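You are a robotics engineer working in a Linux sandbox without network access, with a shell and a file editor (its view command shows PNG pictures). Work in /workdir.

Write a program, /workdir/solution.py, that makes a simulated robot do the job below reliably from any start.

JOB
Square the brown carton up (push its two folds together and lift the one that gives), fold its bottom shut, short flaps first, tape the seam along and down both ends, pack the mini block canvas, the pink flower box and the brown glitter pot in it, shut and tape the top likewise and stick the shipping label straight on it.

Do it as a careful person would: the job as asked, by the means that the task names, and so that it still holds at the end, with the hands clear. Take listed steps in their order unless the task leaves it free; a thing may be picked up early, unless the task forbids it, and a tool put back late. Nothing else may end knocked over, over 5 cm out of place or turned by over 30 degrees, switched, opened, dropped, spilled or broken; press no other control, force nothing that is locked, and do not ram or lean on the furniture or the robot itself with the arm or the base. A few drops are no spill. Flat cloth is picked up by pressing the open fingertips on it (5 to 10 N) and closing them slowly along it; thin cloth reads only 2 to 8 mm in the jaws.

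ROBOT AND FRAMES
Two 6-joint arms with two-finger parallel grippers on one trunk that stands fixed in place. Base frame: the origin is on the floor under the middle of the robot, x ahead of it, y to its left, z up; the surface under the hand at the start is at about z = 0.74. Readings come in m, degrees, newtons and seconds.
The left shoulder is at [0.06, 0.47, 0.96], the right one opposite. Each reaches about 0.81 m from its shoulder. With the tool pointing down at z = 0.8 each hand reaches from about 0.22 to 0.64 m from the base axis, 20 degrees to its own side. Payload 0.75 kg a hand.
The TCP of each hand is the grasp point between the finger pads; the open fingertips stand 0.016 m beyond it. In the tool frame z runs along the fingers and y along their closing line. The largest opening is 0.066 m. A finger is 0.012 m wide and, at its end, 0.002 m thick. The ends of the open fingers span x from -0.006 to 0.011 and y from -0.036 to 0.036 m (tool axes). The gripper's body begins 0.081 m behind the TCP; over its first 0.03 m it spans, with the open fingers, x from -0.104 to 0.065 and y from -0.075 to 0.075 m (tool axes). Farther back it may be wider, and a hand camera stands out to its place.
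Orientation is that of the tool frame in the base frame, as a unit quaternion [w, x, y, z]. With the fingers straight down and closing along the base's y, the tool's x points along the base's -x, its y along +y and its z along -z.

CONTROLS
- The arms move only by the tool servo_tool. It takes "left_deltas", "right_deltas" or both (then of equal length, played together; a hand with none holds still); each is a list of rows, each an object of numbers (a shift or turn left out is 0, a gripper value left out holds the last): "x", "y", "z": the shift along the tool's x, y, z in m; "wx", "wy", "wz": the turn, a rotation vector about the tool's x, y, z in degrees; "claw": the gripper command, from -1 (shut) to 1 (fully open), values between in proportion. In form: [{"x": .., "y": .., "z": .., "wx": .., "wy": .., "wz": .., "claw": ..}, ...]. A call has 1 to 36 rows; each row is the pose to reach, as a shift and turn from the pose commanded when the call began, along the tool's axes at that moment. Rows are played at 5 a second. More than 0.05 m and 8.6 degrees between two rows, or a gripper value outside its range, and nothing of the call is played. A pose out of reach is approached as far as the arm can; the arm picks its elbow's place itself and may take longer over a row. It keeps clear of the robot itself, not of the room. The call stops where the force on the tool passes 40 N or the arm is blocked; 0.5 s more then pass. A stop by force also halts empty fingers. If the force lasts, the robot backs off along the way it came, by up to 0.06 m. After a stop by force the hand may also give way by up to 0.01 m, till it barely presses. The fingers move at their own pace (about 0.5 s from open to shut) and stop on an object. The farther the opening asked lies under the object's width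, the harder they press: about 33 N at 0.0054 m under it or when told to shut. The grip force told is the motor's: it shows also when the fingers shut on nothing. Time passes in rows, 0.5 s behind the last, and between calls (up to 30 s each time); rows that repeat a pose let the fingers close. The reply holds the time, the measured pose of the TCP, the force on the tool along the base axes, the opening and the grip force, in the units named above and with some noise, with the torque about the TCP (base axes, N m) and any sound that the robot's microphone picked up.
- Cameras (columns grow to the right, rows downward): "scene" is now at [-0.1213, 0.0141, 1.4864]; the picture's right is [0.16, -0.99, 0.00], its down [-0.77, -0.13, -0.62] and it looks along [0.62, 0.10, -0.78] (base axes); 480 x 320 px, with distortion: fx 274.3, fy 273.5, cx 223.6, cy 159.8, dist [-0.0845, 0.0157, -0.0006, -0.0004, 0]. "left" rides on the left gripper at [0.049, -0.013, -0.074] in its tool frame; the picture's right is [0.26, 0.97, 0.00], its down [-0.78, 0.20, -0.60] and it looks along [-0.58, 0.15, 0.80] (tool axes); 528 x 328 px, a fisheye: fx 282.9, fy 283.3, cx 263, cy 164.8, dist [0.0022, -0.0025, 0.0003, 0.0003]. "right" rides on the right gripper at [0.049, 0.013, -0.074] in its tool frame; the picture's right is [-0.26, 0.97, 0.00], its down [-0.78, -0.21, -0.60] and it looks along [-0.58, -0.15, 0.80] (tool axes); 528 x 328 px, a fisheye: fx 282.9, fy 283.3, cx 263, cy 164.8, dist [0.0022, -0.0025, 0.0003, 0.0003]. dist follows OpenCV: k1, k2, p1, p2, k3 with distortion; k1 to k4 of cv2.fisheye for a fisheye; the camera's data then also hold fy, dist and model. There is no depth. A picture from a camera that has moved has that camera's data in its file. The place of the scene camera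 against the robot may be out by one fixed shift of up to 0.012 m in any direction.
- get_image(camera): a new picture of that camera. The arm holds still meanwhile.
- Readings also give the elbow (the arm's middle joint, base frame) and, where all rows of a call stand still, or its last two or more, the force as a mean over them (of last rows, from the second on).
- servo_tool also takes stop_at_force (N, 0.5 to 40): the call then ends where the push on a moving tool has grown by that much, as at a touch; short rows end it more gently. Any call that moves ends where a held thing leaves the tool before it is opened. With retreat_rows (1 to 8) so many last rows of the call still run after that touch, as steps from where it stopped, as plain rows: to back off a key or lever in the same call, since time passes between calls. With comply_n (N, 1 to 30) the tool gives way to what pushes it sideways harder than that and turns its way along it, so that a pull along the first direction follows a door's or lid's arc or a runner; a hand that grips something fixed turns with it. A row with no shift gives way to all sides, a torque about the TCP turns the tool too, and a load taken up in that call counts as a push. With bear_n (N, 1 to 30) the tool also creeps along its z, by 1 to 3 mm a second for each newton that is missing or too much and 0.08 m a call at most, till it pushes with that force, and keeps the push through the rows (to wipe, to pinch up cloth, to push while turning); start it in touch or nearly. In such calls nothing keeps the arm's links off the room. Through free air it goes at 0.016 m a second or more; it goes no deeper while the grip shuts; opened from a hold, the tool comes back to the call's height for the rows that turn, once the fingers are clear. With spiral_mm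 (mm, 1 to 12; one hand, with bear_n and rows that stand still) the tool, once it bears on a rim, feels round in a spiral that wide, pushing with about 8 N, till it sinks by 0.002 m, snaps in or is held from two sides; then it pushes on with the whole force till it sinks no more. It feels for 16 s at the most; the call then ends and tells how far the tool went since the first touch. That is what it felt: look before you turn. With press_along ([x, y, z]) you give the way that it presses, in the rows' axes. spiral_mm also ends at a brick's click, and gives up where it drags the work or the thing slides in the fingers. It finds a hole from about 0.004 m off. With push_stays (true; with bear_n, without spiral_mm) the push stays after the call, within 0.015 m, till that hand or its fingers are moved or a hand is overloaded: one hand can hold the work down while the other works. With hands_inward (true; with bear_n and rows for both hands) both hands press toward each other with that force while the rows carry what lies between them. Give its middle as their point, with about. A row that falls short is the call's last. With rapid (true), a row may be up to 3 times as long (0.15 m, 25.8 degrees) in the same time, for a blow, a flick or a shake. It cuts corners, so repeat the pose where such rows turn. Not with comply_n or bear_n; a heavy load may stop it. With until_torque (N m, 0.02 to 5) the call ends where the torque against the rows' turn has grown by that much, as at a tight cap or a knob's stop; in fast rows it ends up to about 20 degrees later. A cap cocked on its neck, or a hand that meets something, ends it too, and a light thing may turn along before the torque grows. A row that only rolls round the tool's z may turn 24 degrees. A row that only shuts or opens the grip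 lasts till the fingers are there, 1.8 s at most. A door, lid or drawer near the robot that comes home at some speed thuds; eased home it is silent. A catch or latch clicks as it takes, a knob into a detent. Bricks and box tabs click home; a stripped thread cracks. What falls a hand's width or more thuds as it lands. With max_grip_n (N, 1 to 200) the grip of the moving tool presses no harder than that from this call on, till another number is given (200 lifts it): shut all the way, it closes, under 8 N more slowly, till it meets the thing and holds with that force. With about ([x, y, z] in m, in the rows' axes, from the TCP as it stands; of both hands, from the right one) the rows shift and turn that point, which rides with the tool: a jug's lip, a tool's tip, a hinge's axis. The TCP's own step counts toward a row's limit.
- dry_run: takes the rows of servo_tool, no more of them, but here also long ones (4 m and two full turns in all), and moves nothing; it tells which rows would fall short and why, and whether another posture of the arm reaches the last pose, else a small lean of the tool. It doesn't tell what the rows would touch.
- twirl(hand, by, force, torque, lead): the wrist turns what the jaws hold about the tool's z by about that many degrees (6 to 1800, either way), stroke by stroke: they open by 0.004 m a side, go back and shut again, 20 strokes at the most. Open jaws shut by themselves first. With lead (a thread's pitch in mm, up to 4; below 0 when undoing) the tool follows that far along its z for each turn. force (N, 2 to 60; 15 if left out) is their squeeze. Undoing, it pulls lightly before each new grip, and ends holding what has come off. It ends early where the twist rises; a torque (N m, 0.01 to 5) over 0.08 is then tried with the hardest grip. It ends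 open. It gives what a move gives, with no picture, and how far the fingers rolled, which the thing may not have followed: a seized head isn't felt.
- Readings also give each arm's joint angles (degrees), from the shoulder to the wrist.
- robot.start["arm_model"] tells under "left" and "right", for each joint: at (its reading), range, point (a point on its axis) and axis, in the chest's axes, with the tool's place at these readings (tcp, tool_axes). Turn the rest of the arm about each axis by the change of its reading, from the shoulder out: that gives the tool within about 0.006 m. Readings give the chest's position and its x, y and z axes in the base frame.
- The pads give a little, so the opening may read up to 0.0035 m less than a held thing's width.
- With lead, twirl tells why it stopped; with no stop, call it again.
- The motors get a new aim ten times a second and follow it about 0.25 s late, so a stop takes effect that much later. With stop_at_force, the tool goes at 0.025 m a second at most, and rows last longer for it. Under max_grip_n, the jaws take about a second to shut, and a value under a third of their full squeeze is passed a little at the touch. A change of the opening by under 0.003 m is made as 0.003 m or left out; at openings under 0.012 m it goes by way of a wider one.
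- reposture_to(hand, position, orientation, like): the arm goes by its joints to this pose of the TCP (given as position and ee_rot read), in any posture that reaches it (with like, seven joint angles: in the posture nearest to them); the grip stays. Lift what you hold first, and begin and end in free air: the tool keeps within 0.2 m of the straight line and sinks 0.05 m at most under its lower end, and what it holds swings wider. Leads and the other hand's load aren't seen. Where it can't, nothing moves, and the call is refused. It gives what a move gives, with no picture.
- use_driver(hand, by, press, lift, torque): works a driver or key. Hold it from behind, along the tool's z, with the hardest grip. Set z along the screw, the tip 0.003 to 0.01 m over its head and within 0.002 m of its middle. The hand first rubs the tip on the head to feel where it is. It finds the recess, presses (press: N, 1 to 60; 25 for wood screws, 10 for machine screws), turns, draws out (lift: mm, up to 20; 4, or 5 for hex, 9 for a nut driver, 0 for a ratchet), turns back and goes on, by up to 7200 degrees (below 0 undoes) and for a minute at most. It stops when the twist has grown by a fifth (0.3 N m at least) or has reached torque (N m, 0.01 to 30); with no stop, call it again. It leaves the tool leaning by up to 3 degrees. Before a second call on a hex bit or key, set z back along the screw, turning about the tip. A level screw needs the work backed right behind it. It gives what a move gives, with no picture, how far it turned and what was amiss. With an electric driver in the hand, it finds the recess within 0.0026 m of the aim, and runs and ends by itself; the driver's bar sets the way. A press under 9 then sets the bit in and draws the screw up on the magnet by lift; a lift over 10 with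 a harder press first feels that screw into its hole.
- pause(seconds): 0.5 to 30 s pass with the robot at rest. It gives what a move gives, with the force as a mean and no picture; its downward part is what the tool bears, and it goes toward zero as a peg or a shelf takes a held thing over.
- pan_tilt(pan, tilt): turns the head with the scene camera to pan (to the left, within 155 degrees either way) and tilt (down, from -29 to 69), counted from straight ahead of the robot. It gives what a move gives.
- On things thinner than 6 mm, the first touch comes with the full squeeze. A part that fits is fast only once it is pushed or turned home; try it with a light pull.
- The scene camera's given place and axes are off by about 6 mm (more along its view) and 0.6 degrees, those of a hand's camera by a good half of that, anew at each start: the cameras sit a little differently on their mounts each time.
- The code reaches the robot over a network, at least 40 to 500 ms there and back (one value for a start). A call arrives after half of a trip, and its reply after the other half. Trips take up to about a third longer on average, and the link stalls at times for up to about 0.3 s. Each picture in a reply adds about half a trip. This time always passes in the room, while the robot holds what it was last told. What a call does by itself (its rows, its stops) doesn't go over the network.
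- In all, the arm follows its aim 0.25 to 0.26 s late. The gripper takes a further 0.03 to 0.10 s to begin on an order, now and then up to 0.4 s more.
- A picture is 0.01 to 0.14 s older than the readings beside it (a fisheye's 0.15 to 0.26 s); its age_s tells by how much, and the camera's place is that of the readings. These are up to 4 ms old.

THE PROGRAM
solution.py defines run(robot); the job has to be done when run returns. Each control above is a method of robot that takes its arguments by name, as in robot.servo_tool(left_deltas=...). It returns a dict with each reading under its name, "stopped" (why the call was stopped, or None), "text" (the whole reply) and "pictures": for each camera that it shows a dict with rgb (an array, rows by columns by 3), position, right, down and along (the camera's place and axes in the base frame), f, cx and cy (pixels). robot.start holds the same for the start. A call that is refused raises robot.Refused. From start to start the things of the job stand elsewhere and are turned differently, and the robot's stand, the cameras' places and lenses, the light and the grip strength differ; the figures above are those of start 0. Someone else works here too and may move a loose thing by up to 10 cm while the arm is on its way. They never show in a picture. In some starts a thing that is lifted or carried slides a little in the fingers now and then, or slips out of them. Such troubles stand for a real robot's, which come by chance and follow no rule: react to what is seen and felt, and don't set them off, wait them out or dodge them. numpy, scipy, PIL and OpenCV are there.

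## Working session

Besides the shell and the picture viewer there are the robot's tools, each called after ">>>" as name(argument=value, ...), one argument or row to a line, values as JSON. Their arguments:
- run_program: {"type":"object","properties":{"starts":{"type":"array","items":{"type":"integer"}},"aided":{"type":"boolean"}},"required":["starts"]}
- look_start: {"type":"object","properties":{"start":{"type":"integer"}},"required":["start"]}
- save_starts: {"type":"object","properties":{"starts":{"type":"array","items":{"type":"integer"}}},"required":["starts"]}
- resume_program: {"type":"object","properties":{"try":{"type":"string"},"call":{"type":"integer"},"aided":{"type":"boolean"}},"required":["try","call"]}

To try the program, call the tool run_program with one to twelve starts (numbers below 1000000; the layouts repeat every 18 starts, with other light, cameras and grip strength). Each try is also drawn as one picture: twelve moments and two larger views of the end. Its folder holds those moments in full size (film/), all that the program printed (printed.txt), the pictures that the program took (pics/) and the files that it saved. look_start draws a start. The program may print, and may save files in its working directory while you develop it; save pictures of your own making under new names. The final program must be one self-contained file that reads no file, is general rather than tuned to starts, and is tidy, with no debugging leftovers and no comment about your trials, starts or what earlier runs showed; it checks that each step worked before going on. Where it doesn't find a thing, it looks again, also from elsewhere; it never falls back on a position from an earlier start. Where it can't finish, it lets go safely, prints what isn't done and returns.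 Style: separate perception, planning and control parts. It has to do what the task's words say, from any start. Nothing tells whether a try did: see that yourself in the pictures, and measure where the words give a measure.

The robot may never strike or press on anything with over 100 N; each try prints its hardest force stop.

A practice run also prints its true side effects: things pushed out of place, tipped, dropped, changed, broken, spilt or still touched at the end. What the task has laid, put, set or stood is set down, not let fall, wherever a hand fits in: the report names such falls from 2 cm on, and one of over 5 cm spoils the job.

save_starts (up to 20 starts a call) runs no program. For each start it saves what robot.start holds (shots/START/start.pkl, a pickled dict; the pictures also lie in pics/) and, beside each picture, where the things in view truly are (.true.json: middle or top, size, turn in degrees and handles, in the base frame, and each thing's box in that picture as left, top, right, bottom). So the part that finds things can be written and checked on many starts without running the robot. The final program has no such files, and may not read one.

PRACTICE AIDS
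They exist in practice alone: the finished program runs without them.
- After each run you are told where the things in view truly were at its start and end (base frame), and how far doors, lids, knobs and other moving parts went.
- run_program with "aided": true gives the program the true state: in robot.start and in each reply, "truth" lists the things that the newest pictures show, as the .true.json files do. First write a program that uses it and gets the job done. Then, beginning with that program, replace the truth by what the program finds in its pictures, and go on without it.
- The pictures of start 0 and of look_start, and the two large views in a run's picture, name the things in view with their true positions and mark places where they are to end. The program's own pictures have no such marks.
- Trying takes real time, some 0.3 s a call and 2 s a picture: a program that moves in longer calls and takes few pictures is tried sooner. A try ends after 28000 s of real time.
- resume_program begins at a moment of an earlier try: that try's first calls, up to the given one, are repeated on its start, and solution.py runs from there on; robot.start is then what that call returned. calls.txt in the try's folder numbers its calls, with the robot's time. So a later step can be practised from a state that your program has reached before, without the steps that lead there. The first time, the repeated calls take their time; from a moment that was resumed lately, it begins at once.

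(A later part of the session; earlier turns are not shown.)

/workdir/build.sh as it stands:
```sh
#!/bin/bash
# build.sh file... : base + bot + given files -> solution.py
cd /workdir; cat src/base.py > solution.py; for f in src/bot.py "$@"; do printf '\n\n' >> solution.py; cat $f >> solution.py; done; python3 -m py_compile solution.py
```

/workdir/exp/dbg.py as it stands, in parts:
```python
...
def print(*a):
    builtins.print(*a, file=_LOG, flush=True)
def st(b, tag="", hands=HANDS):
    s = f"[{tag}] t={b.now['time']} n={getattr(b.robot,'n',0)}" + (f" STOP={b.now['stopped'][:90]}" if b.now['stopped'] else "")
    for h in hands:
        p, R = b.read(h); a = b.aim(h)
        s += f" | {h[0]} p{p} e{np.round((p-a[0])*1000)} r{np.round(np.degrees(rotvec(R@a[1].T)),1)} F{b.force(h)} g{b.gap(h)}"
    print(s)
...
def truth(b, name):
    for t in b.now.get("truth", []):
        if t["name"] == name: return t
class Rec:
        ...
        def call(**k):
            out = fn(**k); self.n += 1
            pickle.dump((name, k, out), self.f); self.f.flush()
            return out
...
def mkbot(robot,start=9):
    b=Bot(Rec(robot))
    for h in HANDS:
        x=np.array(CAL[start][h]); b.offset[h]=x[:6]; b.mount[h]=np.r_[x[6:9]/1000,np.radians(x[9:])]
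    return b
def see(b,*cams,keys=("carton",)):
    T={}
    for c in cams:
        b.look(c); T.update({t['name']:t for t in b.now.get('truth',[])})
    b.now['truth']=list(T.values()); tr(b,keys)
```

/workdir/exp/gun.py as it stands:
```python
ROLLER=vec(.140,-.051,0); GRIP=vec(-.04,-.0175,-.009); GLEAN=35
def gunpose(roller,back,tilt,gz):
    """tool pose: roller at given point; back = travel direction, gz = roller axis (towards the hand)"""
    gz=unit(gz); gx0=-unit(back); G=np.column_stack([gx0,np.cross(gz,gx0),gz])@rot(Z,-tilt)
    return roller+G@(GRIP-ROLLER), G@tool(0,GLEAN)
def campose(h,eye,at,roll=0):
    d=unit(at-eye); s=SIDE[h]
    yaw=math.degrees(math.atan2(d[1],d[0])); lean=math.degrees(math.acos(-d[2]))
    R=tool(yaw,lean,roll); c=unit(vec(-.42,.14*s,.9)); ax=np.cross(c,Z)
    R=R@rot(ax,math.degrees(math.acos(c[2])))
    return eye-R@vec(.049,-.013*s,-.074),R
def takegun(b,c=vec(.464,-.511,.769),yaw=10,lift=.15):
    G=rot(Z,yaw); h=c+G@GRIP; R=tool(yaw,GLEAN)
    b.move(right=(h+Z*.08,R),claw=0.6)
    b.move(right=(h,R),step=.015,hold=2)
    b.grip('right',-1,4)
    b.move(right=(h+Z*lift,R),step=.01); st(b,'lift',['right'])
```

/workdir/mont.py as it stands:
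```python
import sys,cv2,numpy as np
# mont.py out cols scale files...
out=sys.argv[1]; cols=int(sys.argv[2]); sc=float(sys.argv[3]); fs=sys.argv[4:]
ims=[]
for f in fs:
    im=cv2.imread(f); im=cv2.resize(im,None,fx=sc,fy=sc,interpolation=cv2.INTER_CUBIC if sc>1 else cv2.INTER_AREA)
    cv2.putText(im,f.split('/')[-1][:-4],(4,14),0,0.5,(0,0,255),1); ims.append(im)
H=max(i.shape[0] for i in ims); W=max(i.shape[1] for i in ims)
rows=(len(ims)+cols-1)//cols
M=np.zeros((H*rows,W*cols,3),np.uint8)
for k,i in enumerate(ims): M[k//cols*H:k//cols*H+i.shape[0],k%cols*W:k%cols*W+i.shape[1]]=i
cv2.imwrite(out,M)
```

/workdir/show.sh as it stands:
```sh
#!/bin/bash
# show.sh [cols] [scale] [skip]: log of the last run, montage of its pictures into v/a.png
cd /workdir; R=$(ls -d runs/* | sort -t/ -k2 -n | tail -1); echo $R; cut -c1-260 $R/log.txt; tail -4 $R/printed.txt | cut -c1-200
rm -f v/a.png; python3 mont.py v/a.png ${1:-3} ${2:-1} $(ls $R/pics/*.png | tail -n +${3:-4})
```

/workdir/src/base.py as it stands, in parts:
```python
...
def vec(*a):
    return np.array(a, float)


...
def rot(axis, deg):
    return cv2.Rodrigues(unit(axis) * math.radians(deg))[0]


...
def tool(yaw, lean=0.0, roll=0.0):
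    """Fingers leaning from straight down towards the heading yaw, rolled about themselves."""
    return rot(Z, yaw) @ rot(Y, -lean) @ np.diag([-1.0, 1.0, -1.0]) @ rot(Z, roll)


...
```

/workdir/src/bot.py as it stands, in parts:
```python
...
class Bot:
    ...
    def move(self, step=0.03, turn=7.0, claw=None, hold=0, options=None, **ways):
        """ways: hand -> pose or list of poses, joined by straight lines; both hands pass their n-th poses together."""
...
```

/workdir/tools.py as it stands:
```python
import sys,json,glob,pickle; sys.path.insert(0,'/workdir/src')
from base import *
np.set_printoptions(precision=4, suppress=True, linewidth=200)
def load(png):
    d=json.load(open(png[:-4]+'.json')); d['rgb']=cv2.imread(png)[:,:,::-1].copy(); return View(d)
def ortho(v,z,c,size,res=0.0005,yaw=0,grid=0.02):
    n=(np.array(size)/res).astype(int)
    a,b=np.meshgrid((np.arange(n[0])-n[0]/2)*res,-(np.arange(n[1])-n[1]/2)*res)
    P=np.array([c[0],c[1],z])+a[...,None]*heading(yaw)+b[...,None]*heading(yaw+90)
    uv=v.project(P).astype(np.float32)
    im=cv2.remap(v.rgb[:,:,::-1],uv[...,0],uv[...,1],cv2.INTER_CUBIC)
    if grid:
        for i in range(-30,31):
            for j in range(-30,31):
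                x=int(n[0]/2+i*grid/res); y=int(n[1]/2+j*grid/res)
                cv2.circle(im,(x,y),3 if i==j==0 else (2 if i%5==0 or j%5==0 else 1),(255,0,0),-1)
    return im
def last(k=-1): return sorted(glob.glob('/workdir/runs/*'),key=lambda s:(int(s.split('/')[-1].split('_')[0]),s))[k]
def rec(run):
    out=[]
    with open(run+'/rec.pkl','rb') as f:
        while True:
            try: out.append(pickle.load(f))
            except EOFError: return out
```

>>> resume_program(
  try="010_start9",
  call=8,
  aided=true,
)

```text
start 9: the program ran to its end; ended at 45 s after 18 calls; force stops 0; side effects: tape gun is still touched; picture: runs/011_start9/film.png
truly, at the start (base frame, m): brown carton middle [0.435, -0.09, 0.742], turned -90.0 degrees; mini block canvas middle [0.35, 0.1, 0.757], turned -87.0 degrees; brown carton inside top [0.385, -0.09, 0.823], turned -90.0 degrees; pink flower box middle [0.408, 0.21, 0.757], turned -159.0 degrees; brown glitter pot middle [0.517, 0.065, 0.76], turned 143.0 degrees; shipping label middle [0.545, 0.175, 0.815], turned -90.0 degrees; label feeder middle [0.571, 0.175, 0.777], turned -90.0 degrees; brown carton left bottom flap middle [0.343, -0.06, 0.748], turned to 0.0 degrees (shut 90.0, open 0.0); brown carton back bottom flap middle [0.339, -0.25, 0.751], turned to 0.0 degrees (shut 90.0, open 0.0); brown carton front bottom flap middle [0.339, -0.09, 0.742], turned to 0.0 degrees (shut 90.0, open 0.0); brown carton left wall middle [0.435, -0.06, 0.748], turned to 2.0 degrees (shut 90.0, open 0.0); brown carton back wall middle [0.435, -0.25, 0.751], turned to 178.0 degrees (shut 90.0, open 0.0); brown carton left top flap middle [0.527, -0.06, 0.748], turned to 0.0 degrees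 (shut 90.0, open 0.0); brown carton front top flap middle [0.531, -0.09, 0.742], turned to 0.0 degrees (shut 90.0, open 0.0); brown carton back top flap middle [0.531, -0.25, 0.751], turned to 0.0 degrees (shut 90.0, open 0.0)
truly, at the end (base frame, m): mini block canvas middle [0.35, 0.1, 0.757], turned -87.0 degrees; brown carton inside top [0.387, -0.094, 0.823], turned -90.0 degrees; pink flower box middle [0.408, 0.21, 0.757], turned -159.0 degrees; brown glitter pot middle [0.517, 0.065, 0.76], turned 143.0 degrees; shipping label middle [0.545, 0.175, 0.815], turned -90.0 degrees; brown carton left wall middle [0.437, -0.064, 0.748], turned to 2.0 degrees (shut 90.0, open 0.0); red tape gun middle [0.461, -0.258, 0.937], turned 4.0 degrees; brown carton left top flap middle [0.529, -0.063, 0.748], turned to 0.0 degrees (shut 90.0, open 0.0); brown carton front top flap middle [0.533, -0.094, 0.742], turned to 0.0 degrees (shut 90.0, open 0.0); brown carton left bottom flap middle [0.344, -0.064, 0.748], turned to 0.0 degrees (shut 90.0, open 0.0); brown carton front bottom flap middle [0.341, -0.094, 0.742], turned to 0.0 degrees (shut 90.0, open 0.0); brown carton back wall middle [0.437, -0.254, 0.751], turned to 178.0 degrees (shut 90.0, open 0.0); brown carton back top flap middle [0.533, -0.253, 0.751], turned to 0.4 degrees (shut 90.0, open 0.0); brown carton back bottom flap middle [0.341, -0.254, 0.751], turned to 0.0 degrees (shut 90.0, open 0.0); label feeder middle [0.571, 0.175, 0.777], turned -90.0 degrees; carton leaflet middle [0.759, -0.17, 0.873], turned -90.0 degrees
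truly, parts that move: brown carton left bottom flap turns from 90 (shut) to 0 (open) degrees: 0 at the start, 0 to 0 on the way, 0 at the end; brown carton back bottom flap turns from 90 (shut) to 0 (open) degrees: 0 at the start, 0 to 0 on the way, 0 at the end; brown carton front bottom flap turns from 90 (shut) to 0 (open) degrees: 0 at the start, 0 to 0 on the way, 0 at the end; brown carton left wall turns from 90 (shut) to 0 (open) degrees: 2 at the start, 2 to 2 on the way, 2 at the end; brown carton back wall turns from 90 (shut) to 0 (open) degrees: 178 at the start, 178 to 178 on the way, 178 at the end; brown carton left top flap turns from 90 (shut) to 0 (open) degrees: 0 at the start, 0 to 0 on the way, 0 at the end; brown carton front top flap turns from 90 (shut) to 0 (open) degrees: 0 at the start, 0 to 0 on the way, 0 at the end; brown carton back top flap turns from 90 (shut) to 0 (open) degrees: 0 at the start, 0 to 0.5 on the way, 0.4 at the end
```

```bash
cd /workdir && ./show.sh 3 1 1
```

```text
runs/011_start9
[hold] t=25.0 n=2 | l p[ 0.469 -0.083  0.772] e[-1. -3. 15.] r[-0.5 -0.8 -0.7] F[-10.3  13.    7.7] g0.066
[up] t=27.8 n=3 | r p[ 0.508 -0.253  0.985] e[-4. -2.  2.] r[-0.4 -0.8 -0.5] F[-11.4  -0.8  -4.7] g0.0217
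    red tape gun@[0.532, -0.257, 0.947] y11.0 t92
[z0.775] t=29.8 n=5 | r p[ 0.51  -0.253  0.965] e[-2. -2.  7.] r[-0.7 -0.9 -0.2] F[ 1.2 -0.3  0.5] g0.0217
[z0.765] t=31.1 n=6 | r p[ 0.51  -0.253  0.954] e[-1. -2.  6.] r[-0.6 -1.  -0.2] F[0.9 0.3 0.4] g0.0217
[z0.755] t=32.4 n=7 | r p[ 0.513 -0.251  0.952] e[ 1. -0. 14.] r[ 0.2 -1.5 -0.6] F[-0.7 -1.9  6.3] g0.0217
[z0.745] t=33.7 n=8 | r p[ 0.514 -0.249  0.95 ] e[ 3.  2. 22.] r[ 1.2 -1.6 -1.1] F[ 1.9  0.2 12.9] g0.0217
[z0.735] t=35.0 n=9 | r p[ 0.517 -0.248  0.949] e[ 5.  3. 31.] r[ 2.1 -1.5 -1.7] F[ 2.3 -0.9 19.6] g0.0219
time: 35.0
left_position: [0.4615, -0.0887, 0.766]
left_ee_rot: [0.285, 0.651, 0.658, -0.249]
left_ft_force: [-6.5, 7.9, 6.8]
left_mean force: [-6.02, 7.32, 7.41]
left_ft_torque: [0.14, 0.33, -0.29]
left_finger_gap: 0.066
left_finger_force: 0.0
left_joint angles: [47.0, 65.8, 0.0, 47.7, 45.1, 38.3, -71.7]
left_elbow: [0.263, 0.252, 1.029]
right_position: [0.5189, -0.2498, 0.9546]
right_ee_rot: [-0.286, 0.607, 0.622, 0.405]
right_ft_force: [2.3, -0.9, 19.6]
right_mean force: [1.8, -0.81, 18.49]
right_ft_torque: [0.02, 0.57, 0.26]
right_finger_gap: 0.0219
right_finger_force: 32.9
right_joint angles: [6.7, 24.1, 0.0, 96.6, 69.0, 62.6, 58.2]
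right_elbow: [0.2359, -0.45, 1.2101]
right joints allow a turn about the tool's z of: [120.0, -230.0]
chest position: [-0.0003, -0.0001, 0.9601]
chest axes: [[1.0, 0.0, 0.0004], [0.0, 1.0, -0.0001], [-0.0004, 0.0001, 1.0]]
head pan, tilt: [10.9, 48.8]
    red tape gun@[0.54, -0.253, 0.912] y6.0 t92
[x0.49] t=37.1 n=11 | r p[ 0.502 -0.25   0.949] e[11.  1. 30.] r[ 1.8 -4.5 -0.4] F[ 7.   0.9 17.6] g0.0217
[x0.47] t=39.0 n=12 | r p[ 0.484 -0.252  0.946] e[12. -1. 28.] r[ 1.4 -6.3  0.1] F[ 7.6 -0.2 16.2] g0.0223
[x0.45] t=40.9 n=13 | r p[ 0.465 -0.254  0.943] e[13. -2. 25.] r[ 1.1 -6.5  0.3] F[ 7.  -1.2 13.6] g0.0234
    red tape gun@[0.496, -0.257, 0.913] y5.0 t92
[raise] t=44.0 n=16 | r p[ 0.439 -0.253  0.973] e[ -3.  -2. -11.] r[-0.7  0.6 -0.9] F[  2.5   1.5 -11.7] g0.0217
    red tape gun@[0.461, -0.258, 0.937] y4.0 t91
```

View /workdir/v/a.png

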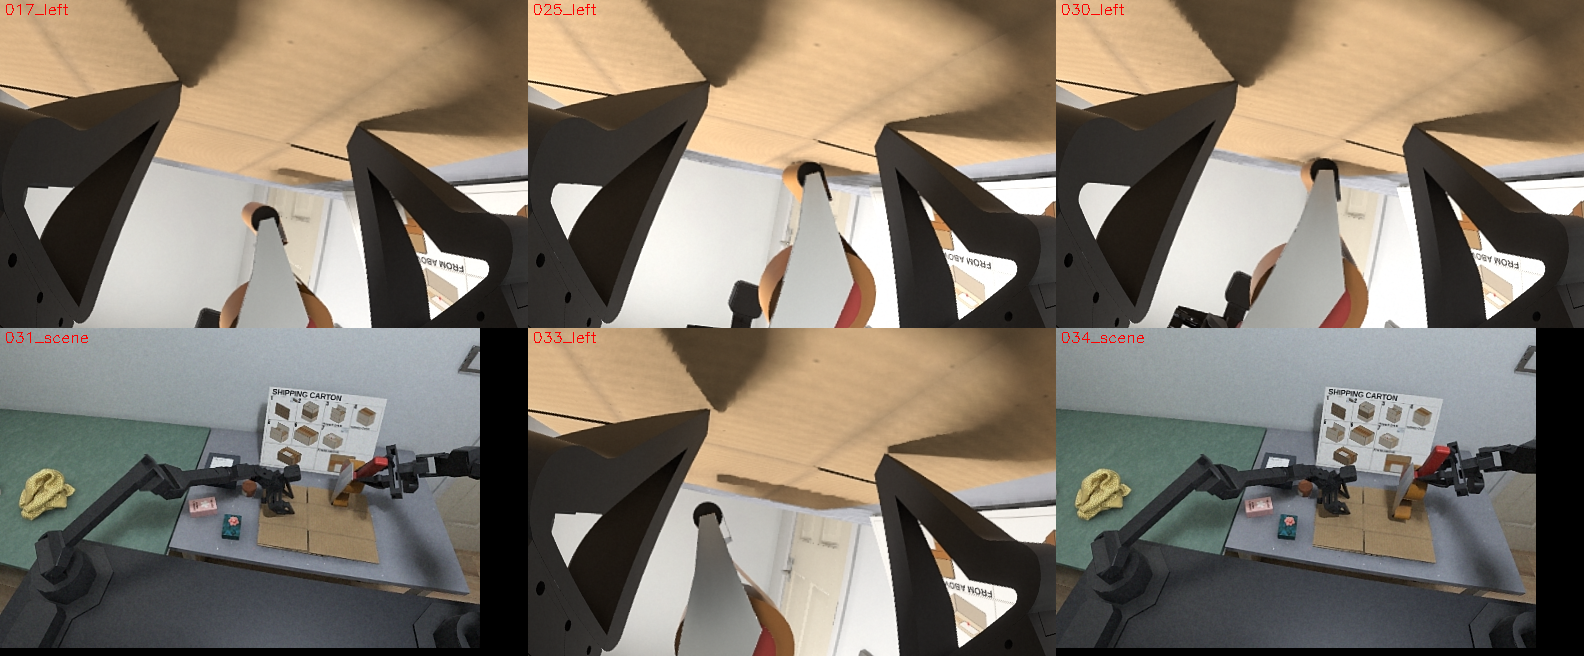

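```bash
cd /workdir && python3 -c "
import cv2,numpy as np
R='runs/011_start9/pics/'
f=lambda i:cv2.resize(i,(520,520),interpolation=cv2.INTER_CUBIC)
g=lambda n,x,y,s=130:f(cv2.imread(R+n+'.png')[y-s//2:y+s//2,x-s//2:x+s//2])
r=lambda i:i[::-1,::-1]
cv2.imwrite('v/a.png',np.vstack([np.hstack([r(g('017_left',265,215)),r(g('025_left',285,185)),r(g('030_left',270,185))]),np.hstack([r(g('033_left',200,190)),g('031_scene',335,175,100),g('034_scene',335,175,100)])]))
"
```

```text
(no output)
```

View /workdir/v/a.png

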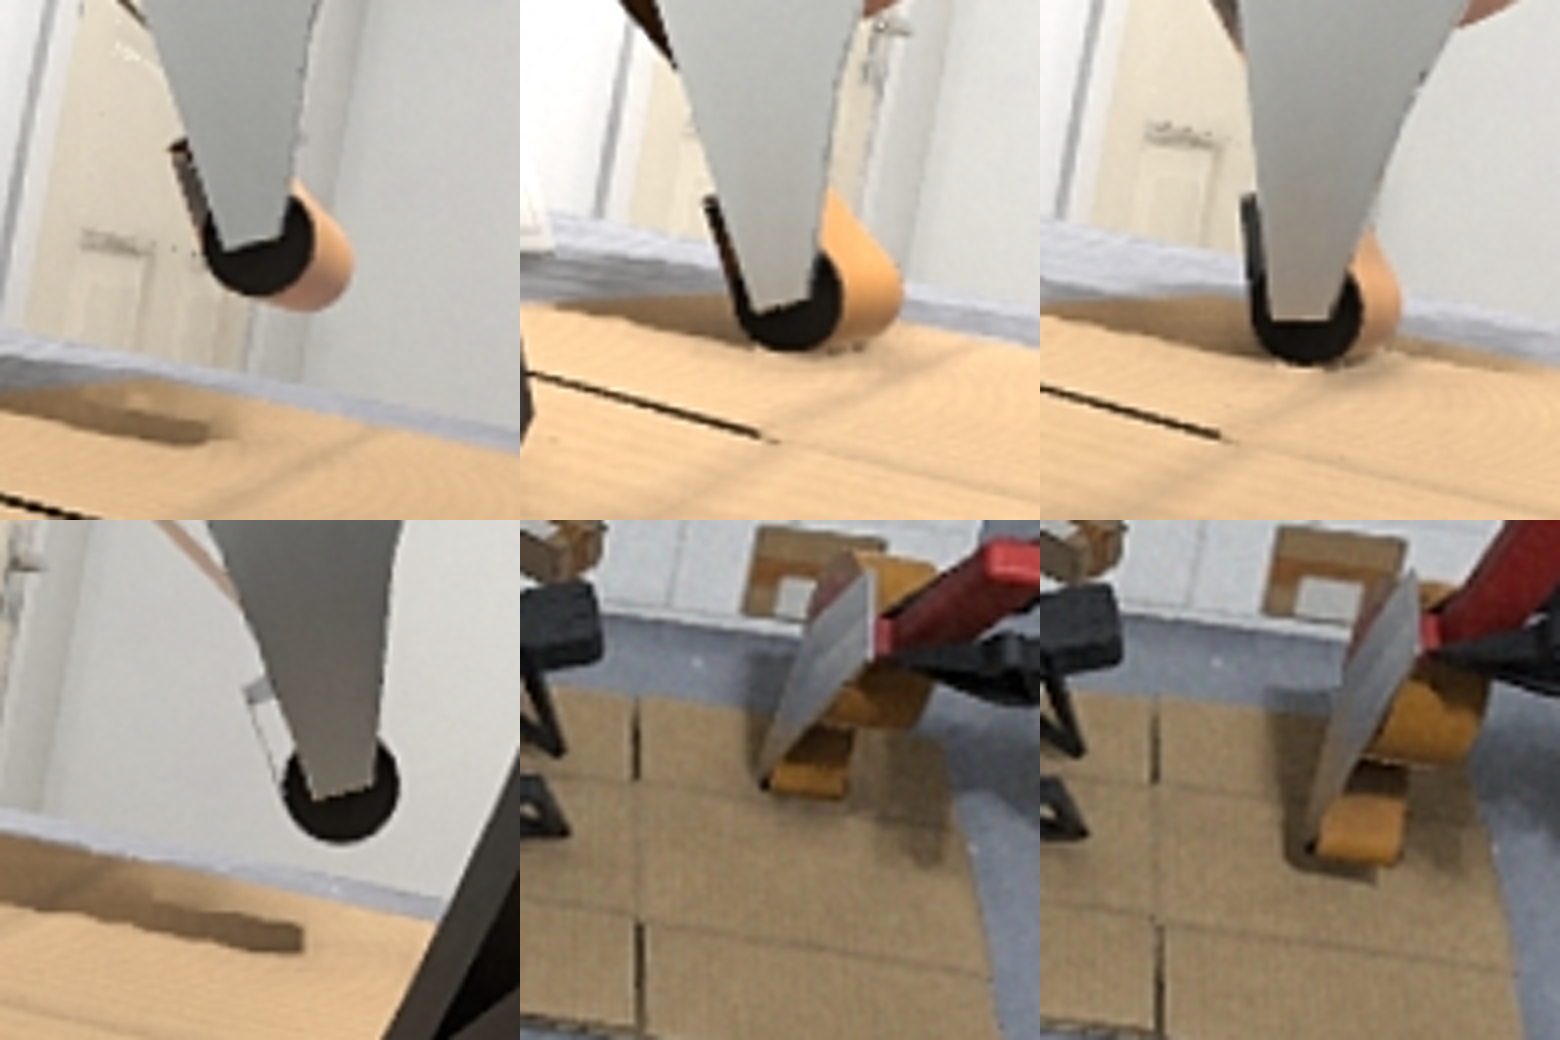

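```bash
cd /workdir && cat >> exp/dbg.py <<'EOF'
def snd(b):
    for l in b.now['text'].split('\n'):
        if not l.startswith(('left','right','chest','head','time','truth')): print('   TXT',l[:200])
EOF
cat > exp/e7.py <<'EOF'
def run(robot):
    b=mkbot(robot); robot=b.robot
    b.move(left=[(vec(.42,-.03,.80),tool(-70,40)),(vec(.47,-.08,.80),tool(-85,45))])
    b.move(left=(vec(.47,-.08,.752),tool(-85,45)),step=.015); st(b,'hold',['left'])
    y=-.22
    P=lambda x,z,t: gunpose(vec(x,y,z),-X,t,-Y)
    b.move(right=P(.55,.80,60),step=.02,turn=5); st(b,'up',['right'])
    b.move(right=P(.55,.738,60),step=.01,hold=5); st(b,f'down',['right']); snd(b)
    for x in [.52,.49,.46,.43,.40]:
        b.move(right=P(x,.738,60),step=.005,hold=2); st(b,f'x{x}',['right']); snd(b)
    see(b,'left','scene',keys=['gun','tape'])
    b.move(right=P(.39,.81,60),step=.01,hold=2); st(b,f'raise',['right']); snd(b)
    see(b,'scene',keys=['gun','tape'])
    y=-.29
    b.move(right=P(.39,.81,135),step=.02,turn=5); st(b,f't135',['right']); snd(b)
    b.move(right=P(.39,.745,135),step=.01,hold=5); st(b,f'down',['right']); snd(b)
    see(b,'left',keys=['gun','tape'])
    b.move(right=P(.37,.745,135),step=.005,hold=2); st(b,f'pull',['right']); snd(b)
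    b.move(right=P(.36,.74,90),step=.01,turn=4,hold=2); st(b,f't90',['right']); snd(b)
    b.move(right=P(.31,.74,80),step=.005,turn=4,hold=2); st(b,f'pull',['right']); snd(b)
    b.move(right=P(.31,.81,80),step=.01,hold=2); st(b,f'raise',['right']); snd(b)
    see(b,'left','scene',keys=['gun','tape'])
EOF
./build.sh exp/dbg.py exp/gun.py exp/e7.py && python3 sim.py runs/010_start9 8
```

```text
ok 42 s
```

>>> resume_program(
  try="010_start9",
  call=8,
  aided=true,
)

```text
start 9: the program ran to its end; ended at 66 s after 22 calls; force stops 0; side effects: order carton left is still touched; tape gun is still touched; picture: runs/012_start9/film.png
truly, at the start (base frame, m): brown carton middle [0.435, -0.09, 0.742], turned -90.0 degrees; mini block canvas middle [0.35, 0.1, 0.757], turned -87.0 degrees; brown carton inside top [0.385, -0.09, 0.823], turned -90.0 degrees; pink flower box middle [0.408, 0.21, 0.757], turned -159.0 degrees; brown glitter pot middle [0.517, 0.065, 0.76], turned 143.0 degrees; shipping label middle [0.545, 0.175, 0.815], turned -90.0 degrees; label feeder middle [0.571, 0.175, 0.777], turned -90.0 degrees; brown carton left bottom flap middle [0.343, -0.06, 0.748], turned to 0.0 degrees (shut 90.0, open 0.0); brown carton back bottom flap middle [0.339, -0.25, 0.751], turned to 0.0 degrees (shut 90.0, open 0.0); brown carton front bottom flap middle [0.339, -0.09, 0.742], turned to 0.0 degrees (shut 90.0, open 0.0); brown carton left wall middle [0.435, -0.06, 0.748], turned to 2.0 degrees (shut 90.0, open 0.0); brown carton back wall middle [0.435, -0.25, 0.751], turned to 178.0 degrees (shut 90.0, open 0.0); brown carton left top flap middle [0.527, -0.06, 0.748], turned to 0.0 degrees (shut 90.0, open 0.0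); brown carton front top flap middle [0.531, -0.09, 0.742], turned to 0.0 degrees (shut 90.0, open 0.0); brown carton back top flap middle [0.531, -0.25, 0.751], turned to 0.0 degrees (shut 90.0, open 0.0)
truly, at the end (base frame, m): mini block canvas middle [0.357, 0.126, 0.757], turned -89.0 degrees; brown carton inside top [0.352, -0.038, 0.823], turned -136.0 degrees; pink flower box middle [0.408, 0.21, 0.757], turned -159.0 degrees; brown glitter pot middle [0.517, 0.065, 0.76], turned 143.0 degrees; shipping label middle [0.545, 0.175, 0.815], turned -90.0 degrees; brown carton left top flap middle [0.472, -0.12, 0.748], turned to 0.0 degrees (shut 90.0, open 0.0); brown carton front top flap middle [0.453, -0.144, 0.742], turned to 0.0 degrees (shut 90.0, open 0.0); red tape gun middle [0.33, -0.305, 0.958], turned -72.0 degrees; brown carton left wall middle [0.408, -0.053, 0.748], turned to 2.0 degrees (shut 90.0, open 0.0); brown carton left bottom flap middle [0.345, 0.014, 0.748], turned to 0.0 degrees (shut 90.0, open 0.0); brown carton front bottom flap middle [0.32, -0.004, 0.742], turned to 0.1 degrees (shut 90.0, open 0.0); brown carton back top flap middle [0.337, -0.254, 0.751], turned to 0.5 degrees (shut 90.0, open 0.0); brown carton back wall middle [0.271, -0.184, 0.751], turned to 178.0 degrees (shut 90.0, open 0.0); brown carton back bottom flap middle [0.204, -0.115, 0.751], turned to 0.0 degrees (shut 90.0, open 0.0); label feeder middle [0.571, 0.175, 0.777], turned -90.0 degrees; carton leaflet middle [0.759, -0.17, 0.873], turned -90.0 degrees
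truly, parts that move: brown carton left bottom flap turns from 90 (shut) to 0 (open) degrees: 0 at the start, 0 to 0 on the way, 0 at the end; brown carton back bottom flap turns from 90 (shut) to 0 (open) degrees: 0 at the start, 0 to 0 on the way, 0 at the end; brown carton front bottom flap turns from 90 (shut) to 0 (open) degrees: 0 at the start, 0 to 0.1 on the way, 0.1 at the end; brown carton left wall turns from 90 (shut) to 0 (open) degrees: 2 at the start, 2 to 2 on the way, 2 at the end; brown carton back wall turns from 90 (shut) to 0 (open) degrees: 178 at the start, 178 to 178 on the way, 178 at the end; brown carton left top flap turns from 90 (shut) to 0 (open) degrees: 0 at the start, 0 to 0 on the way, 0 at the end; brown carton front top flap turns from 90 (shut) to 0 (open) degrees: 0 at the start, 0 to 0 on the way, 0 at the end; brown carton back top flap turns from 90 (shut) to 0 (open) degrees: 0 at the start, 0 to 0.5 on the way, 0.5 at the end
```

```bash
cd /workdir && ./show.sh 3 1 1
```

```text
runs/012_start9
[hold] t=25.3 n=2 | l p[ 0.47  -0.085  0.771] e[ 0. -5. 20.] r[-0.9 -0.8 -0.3] F[-10.1  13.6  10.1] g0.066
[up] t=27.4 n=3 | r p[ 0.486 -0.214  0.974] e[-3. -3.  1.] r[-0.3 -0.3 -0.8] F[-10.2  -1.4  -3.6] g0.0217
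[down] t=30.5 n=4 | r p[ 0.498 -0.216  0.926] e[ 9. -5. 16.] r[-0.6 -5.3  0.5] F[4.7 0.2 3.3] g0.0221
[x0.52] t=32.8 n=5 | r p[ 0.468 -0.219  0.915] e[10. -8.  4.] r[-1.1 -4.3  0.2] F[11.2  0.4 -3.4] g0.0226
[x0.49] t=35.0 n=6 | r p[ 0.441 -0.222  0.914] e[ 12. -11.   3.] r[-1.  -3.6 -0.5] F[11.7 -0.4 -5.4] g0.0231
[x0.46] t=37.4 n=7 | r p[ 0.411 -0.221  0.912] e[ 12. -10.   2.] r[-1.  -3.2 -0.5] F[12.4  0.6 -5.8] g0.0236
[x0.43] t=39.6 n=8 | r p[ 0.38  -0.218  0.91 ] e[11. -7. -0.] r[-1.1 -3.6 -0.1] F[11.7 -0.2 -4.3] g0.0238
[x0.4] t=42.0 n=9 | r p[ 0.347 -0.217  0.908] e[ 8. -6. -2.] r[-1.2 -3.2  0. ] F[ 9.6  1.6 -6.6] g0.0234
    red tape gun@[0.387, -0.228, 0.891] y-21.0 t75
[raise] t=45.2 n=12 | r p[ 0.327 -0.213  0.971] e[ -2.  -2. -12.] r[-0.8  1.  -0.6] F[  0.8   1.1 -10.9] g0.0217
    red tape gun@[0.36, -0.23, 0.948] y-35.0 t73
[t135] t=49.2 n=14 | r p[ 0.542 -0.284  0.918] e[ 1. -3.  5.] r[-0.7 -2.2  0.3] F[-17.9  -0.8  -2.4] g0.0217
[down] t=52.2 n=15 | r p[ 0.544 -0.281  0.868] e[ 3.  0. 20.] r[ 0.4 -1.6 -0.3] F[-12.4  -1.5   9.4] g0.0217
    red tape gun@[0.529, -0.3, 0.829] y-153.0 t77
[pull] t=54.5 n=17 | r p[ 0.53  -0.28   0.868] e[10.  1. 20.] r[ 2.  -3.9 -0.2] F[16.5  1.   6.7] g0.0217
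[t90] t=58.5 n=18 | r p[ 0.395 -0.283  0.916] e[ 2. -2. -4.] r[-0.5  0.1 -0.4] F[ 9.9 -0.4 -7.7] g0.0219
[pull] t=63.0 n=19 | r p[ 0.313 -0.283  0.919] e[ 2. -2. -4.] r[-0.6 -0.8 -0. ] F[ 9.7 -0.5 -7.9] g0.0217
[raise] t=65.5 n=20 | r p[ 0.309 -0.283  0.986] e[-3. -2. -7.] r[-0.6  0.4 -0.4] F[  2.6   1.2 -10.5] g0.0217
    red tape gun@[0.33, -0.305, 0.958] y-72.0 t63
```

View /workdir/v/a.png

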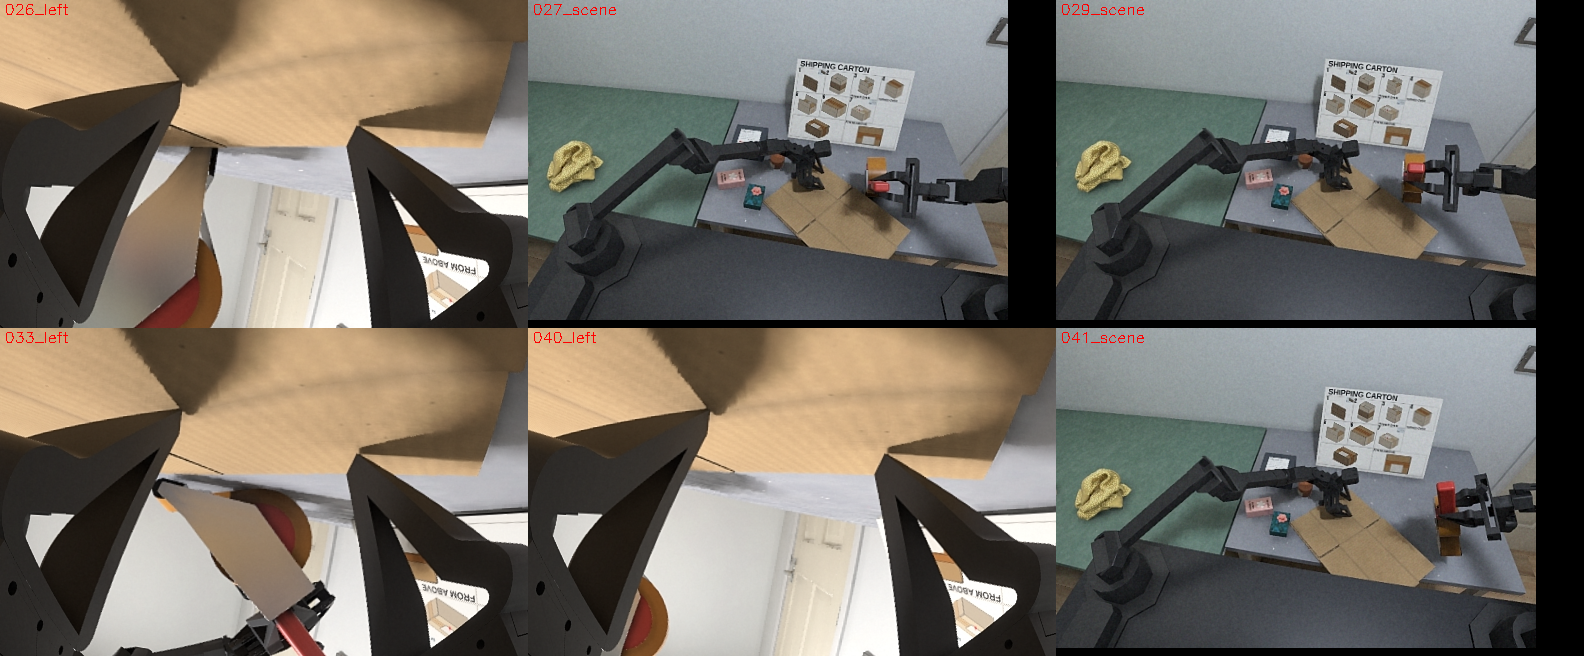

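```bash
cd /workdir
cat > exp/e8.py <<'EOF'
def tip(p,R,off): return (p-R@vec(*off),R)
def run(robot):
    b=mkbot(robot); robot=b.robot
    x=.435
    RL=tool(-90,25); L=lambda y,z,R=RL: tip(vec(x,y,z),R,(-.006,0,.016))
    def RR(th,push=0,lean=20,dz=0):
        r=.162-push
        return tip(vec(x,-.20-r*math.cos(math.radians(th)),.7435+r*math.sin(math.radians(th))+dz),rot(X,lean)@tool(0),(0,-.033,.008))
    b.move(left=L(.03,.84),right=RR(2,-.012,dz=.08))
    b.move(left=L(.03,.738),right=RR(2,-.012,dz=-.004),step=.015,hold=2); st(b,'down')
    see(b,'right','left')
    b.move(left=L(.018,.738),right=RR(2,.008,dz=-.002),step=.004,hold=2); st(b,'in')
    for ths in [[5,10,15],[20,25,30],[35,40,45]]:
        b.move(right=[RR(t,.008,dz=.005) for t in ths],step=.007,hold=2); st(b,f'th{ths[-1]}'); snd(b)
        see(b,'scene')
    b.move(right=RR(45,-.05,dz=0),step=.01,hold=2); st(b,'rel'); see(b,'scene','right')
    b.call('pause',seconds=10); see(b,'scene')
EOF
./build.sh exp/dbg.py exp/gun.py exp/e8.py && python3 sim.py 9
```

```text
ok 18 s
```

>>> run_program(
  starts=[9],
  aided=true,
)

```text
start 9: the program ran to its end; ended at 30 s after 16 calls; force stops 0; side effects: none; picture: runs/013_start9/film.png
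truly, at the start (base frame, m): brown carton middle [0.435, -0.09, 0.742], turned -90.0 degrees; mini block canvas middle [0.35, 0.1, 0.757], turned -87.0 degrees; brown carton inside top [0.385, -0.09, 0.823], turned -90.0 degrees; pink flower box middle [0.408, 0.21, 0.757], turned -159.0 degrees; brown glitter pot middle [0.517, 0.065, 0.76], turned 143.0 degrees; shipping label middle [0.545, 0.175, 0.815], turned -90.0 degrees; label feeder middle [0.571, 0.175, 0.777], turned -90.0 degrees; brown carton left bottom flap middle [0.343, -0.06, 0.748], turned to 0.0 degrees (shut 90.0, open 0.0); brown carton back bottom flap middle [0.339, -0.25, 0.751], turned to 0.0 degrees (shut 90.0, open 0.0); brown carton front bottom flap middle [0.339, -0.09, 0.742], turned to 0.0 degrees (shut 90.0, open 0.0); brown carton left wall middle [0.435, -0.06, 0.748], turned to 2.0 degrees (shut 90.0, open 0.0); brown carton back wall middle [0.435, -0.25, 0.751], turned to 178.0 degrees (shut 90.0, open 0.0); brown carton left top flap middle [0.527, -0.06, 0.748], turned to 0.0 degrees (shut 90.0, open 0.0); brown carton front top flap middle [0.531, -0.09, 0.742], turned to 0.0 degrees (shut 90.0, open 0.0); brown carton back top flap middle [0.531, -0.25, 0.751], turned to 0.0 degrees (shut 90.0, open 0.0)
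truly, at the end (base frame, m): brown carton middle [0.433, -0.093, 0.742], turned -90.0 degrees; mini block canvas middle [0.35, 0.1, 0.757], turned -87.0 degrees; brown carton inside top [0.384, -0.093, 0.823], turned -90.0 degrees; pink flower box middle [0.408, 0.21, 0.757], turned -159.0 degrees; brown glitter pot middle [0.521, 0.065, 0.76], turned 144.0 degrees; shipping label middle [0.545, 0.175, 0.815], turned -90.0 degrees; brown carton left wall middle [0.433, -0.063, 0.748], turned to 2.0 degrees (shut 90.0, open 0.0); brown carton left top flap middle [0.526, -0.063, 0.748], turned to 0.3 degrees (shut 90.0, open 0.0); brown carton left bottom flap middle [0.341, -0.063, 0.748], turned to 0.3 degrees (shut 90.0, open 0.0); brown carton front top flap middle [0.53, -0.093, 0.742], turned to 0.0 degrees (shut 90.0, open 0.0); brown carton front bottom flap middle [0.337, -0.093, 0.742], turned to 0.0 degrees (shut 90.0, open 0.0); brown carton back wall middle [0.433, -0.253, 0.751], turned to 178.0 degrees (shut 90.0, open 0.0); brown carton back bottom flap middle [0.337, -0.253, 0.751], turned to 0.2 degrees (shut 90.0, open 0.0); brown carton back top flap middle [0.53, -0.253, 0.751], turned to 0.2 degrees (shut 90.0, open 0.0); label feeder middle [0.571, 0.175, 0.777], turned -90.0 degrees; red tape gun middle [0.464, -0.511, 0.769], turned 10.0 degrees
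truly, parts that move: brown carton left bottom flap turns from 90 (shut) to 0 (open) degrees: 0 at the start, 0 to 0.3 on the way, 0.3 at the end; brown carton back bottom flap turns from 90 (shut) to 0 (open) degrees: 0 at the start, 0 to 0.2 on the way, 0.2 at the end; brown carton front bottom flap turns from 90 (shut) to 0 (open) degrees: 0 at the start, 0 to 0 on the way, 0 at the end; brown carton left wall turns from 90 (shut) to 0 (open) degrees: 2 at the start, 2 to 2 on the way, 2 at the end; brown carton back wall turns from 90 (shut) to 0 (open) degrees: 178 at the start, 178 to 178 on the way, 178 at the end; brown carton left top flap turns from 90 (shut) to 0 (open) degrees: 0 at the start, 0 to 0.3 on the way, 0.3 at the end; brown carton front top flap turns from 90 (shut) to 0 (open) degrees: 0 at the start, 0 to 0 on the way, 0 at the end; brown carton back top flap turns from 90 (shut) to 0 (open) degrees: 0 at the start, 0 to 0.2 on the way, 0.2 at the end
```

```bash
cd /workdir && ./show.sh 3 1 4
```

```text
runs/013_start9
[down] t=5.9 n=2 | l p[0.437 0.039 0.761] e[ 2. -3. 11.] r[-0.2 -0.5 -0.1] F[-4.5  4.4  9.5] g0.066 | r p[ 0.436 -0.346  0.769] e[ 1. -0.  5.] r[-0.2 -0.5  0.1] F[1.4 0.8 3.1] g0.066
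     back B=0; back T=0; back wall=178; front B=0; front T=0; left B=0; left T=0; left wall=2; right B=-0;@[0.435, -0.09, 0.742] y-90.0 t0
[in] t=8.6 n=5 | l p[0.442 0.033 0.761] e[ 7.  2. 11.] r[-0.5 -0.3  0.8] F[-6.7  9.6  9.9] g0.066 | r p[ 0.433 -0.329  0.768] e[-2. -3.  2.] r[-0.3 -0.1 -0.1] F[-6.7 -2.1  4.9] g0.066
[th15] t=11.1 n=6 | l p[0.442 0.032 0.761] e[ 7.  2. 11.] r[-0.5 -0.5  0.8] F[-7.5  9.   9.7] g0.066 | r p[ 0.432 -0.329  0.799] e[-3. -8. -8.] r[-0.5  0.8 -0.7] F[ 1.  -2.7 -7.5] g0.066
     back B=0; back T=0; back wall=178; front B=0; left B=0; left T=0; left wall=2; right B=-0;@[0.434, -0.087, 0.752] y-90.0 t5
[th30] t=13.6 n=8 | l p[0.442 0.032 0.761] e[ 7.  2. 11.] r[-0.4 -0.3  1.1] F[-9.  11.2 10.8] g0.066 | r p[ 0.435 -0.323  0.835] e[  0. -18.  -9.] r[-0.8  0.9 -1.6] F[ 0.3 -6.3 -6.1] g0.066
     back B=0; back T=0; back wall=178; front B=0; front T=0; left B=0; left T=0; left wall=2; right B=-0;@[0.435, -0.086, 0.762] y-90.0 t10
[th45] t=16.2 n=10 | l p[0.442 0.033 0.761] e[ 8.  2. 11.] r[-0.5 -0.2  1.3] F[-7.4  8.2 10.9] g0.066 | r p[ 0.434 -0.289  0.87 ] e[-1. -9. -7.] r[-0.7  0.6 -0.7] F[ 0.2 -3.6 -4. ] g0.066
     back B=0; back T=0; back wall=178; front B=0; left B=0; left T=0; left wall=2; right B=-0;@[0.435, -0.081, 0.782] y-90.0 t21
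[rel] t=18.7 n=12 | l p[0.439 0.029 0.761] e[ 4. -1. 11.] r[-0.5 -0.3  0.6] F[-6.1  8.4  8.9] g0.066 | r p[ 0.431 -0.322  0.905] e[-4. -1. -7.] r[-0.3  1.2 -0.3] F[ 1.1  0.7 -6.5] g0.066
     back B=0; back T=0; back wall=178; front B=0; front T=0; left B=0; left T=0; left wall=2; right B=0;@[0.433, -0.093, 0.742] y-90.0 t0
     back B=0; back T=0; back wall=178; front B=0; front T=0; left B=0; left T=0; left wall=2;@[0.433, -0.093, 0.742] y-90.0 t0
```

View /workdir/v/a.png

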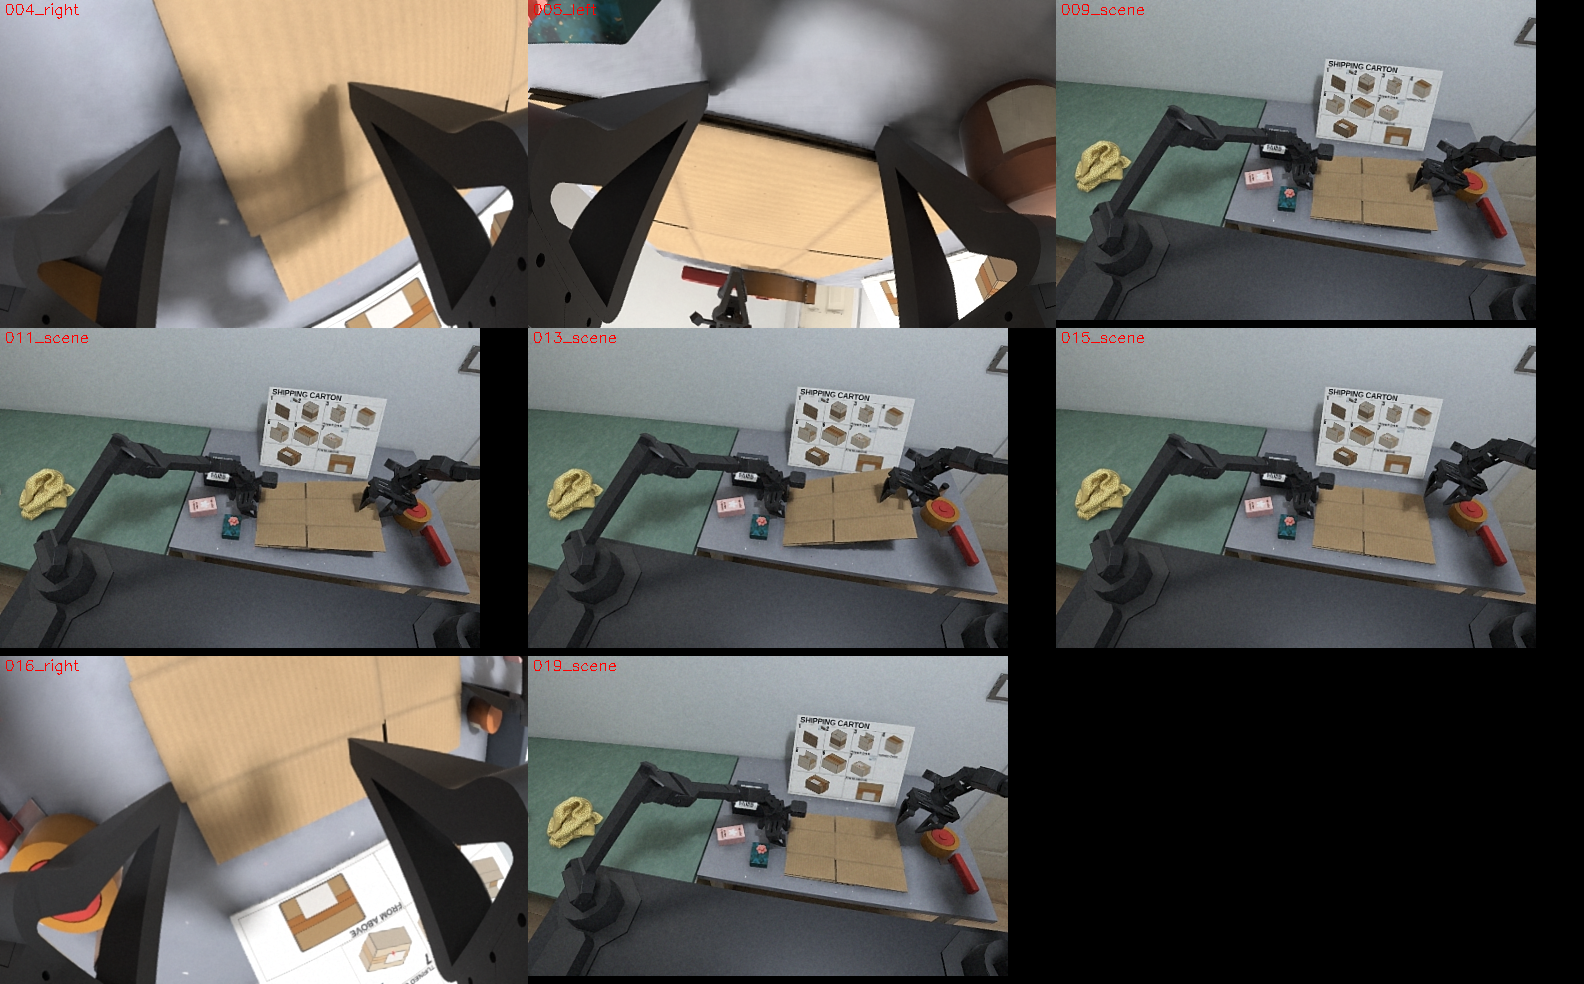

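```bash
cd /workdir && cat > exp/e8.py <<'EOF'
def tip(p,R,off): return (p-R@vec(*off),R)
def run(robot):
    b=mkbot(robot); robot=b.robot
    x=.435
    RL=tool(-90,25); L=lambda y,z,R=RL: tip(vec(x,y,z),R,(-.006,0,.016))
    def RR(th,push=0,lean=20,dz=0):
        r=.162-push
        return tip(vec(x,-.20-r*math.cos(math.radians(th)),.7435+r*math.sin(math.radians(th))+dz),rot(X,lean)@tool(0),(0,-.033,.008))
    p,R=RR(15,0,lean=5,dz=.005)
    for d in [.015,.03,.045,.06,.075]:
        b.move(left=L(.018-d*.25,.738),right=(p+Y*d,R),step=.005,hold=2); st(b,f'd{d}'); snd(b); see(b,'scene')
        if truth(b,'brown carton left wall')['now']>6: break
    for t in [25,35,45]:
        b.move(right=RR(t,.025,lean=5-t*.3,dz=.005),step=.007,hold=2); st(b,f'th{t}'); snd(b)
        see(b,'scene')
    b.move(right=RR(45,-.05,dz=0),step=.01,hold=2); st(b,'rel'); see(b,'scene')
    b.call('pause',seconds=10); see(b,'scene')
EOF
./build.sh exp/dbg.py exp/gun.py exp/e8.py
```

```text
(no output)
```

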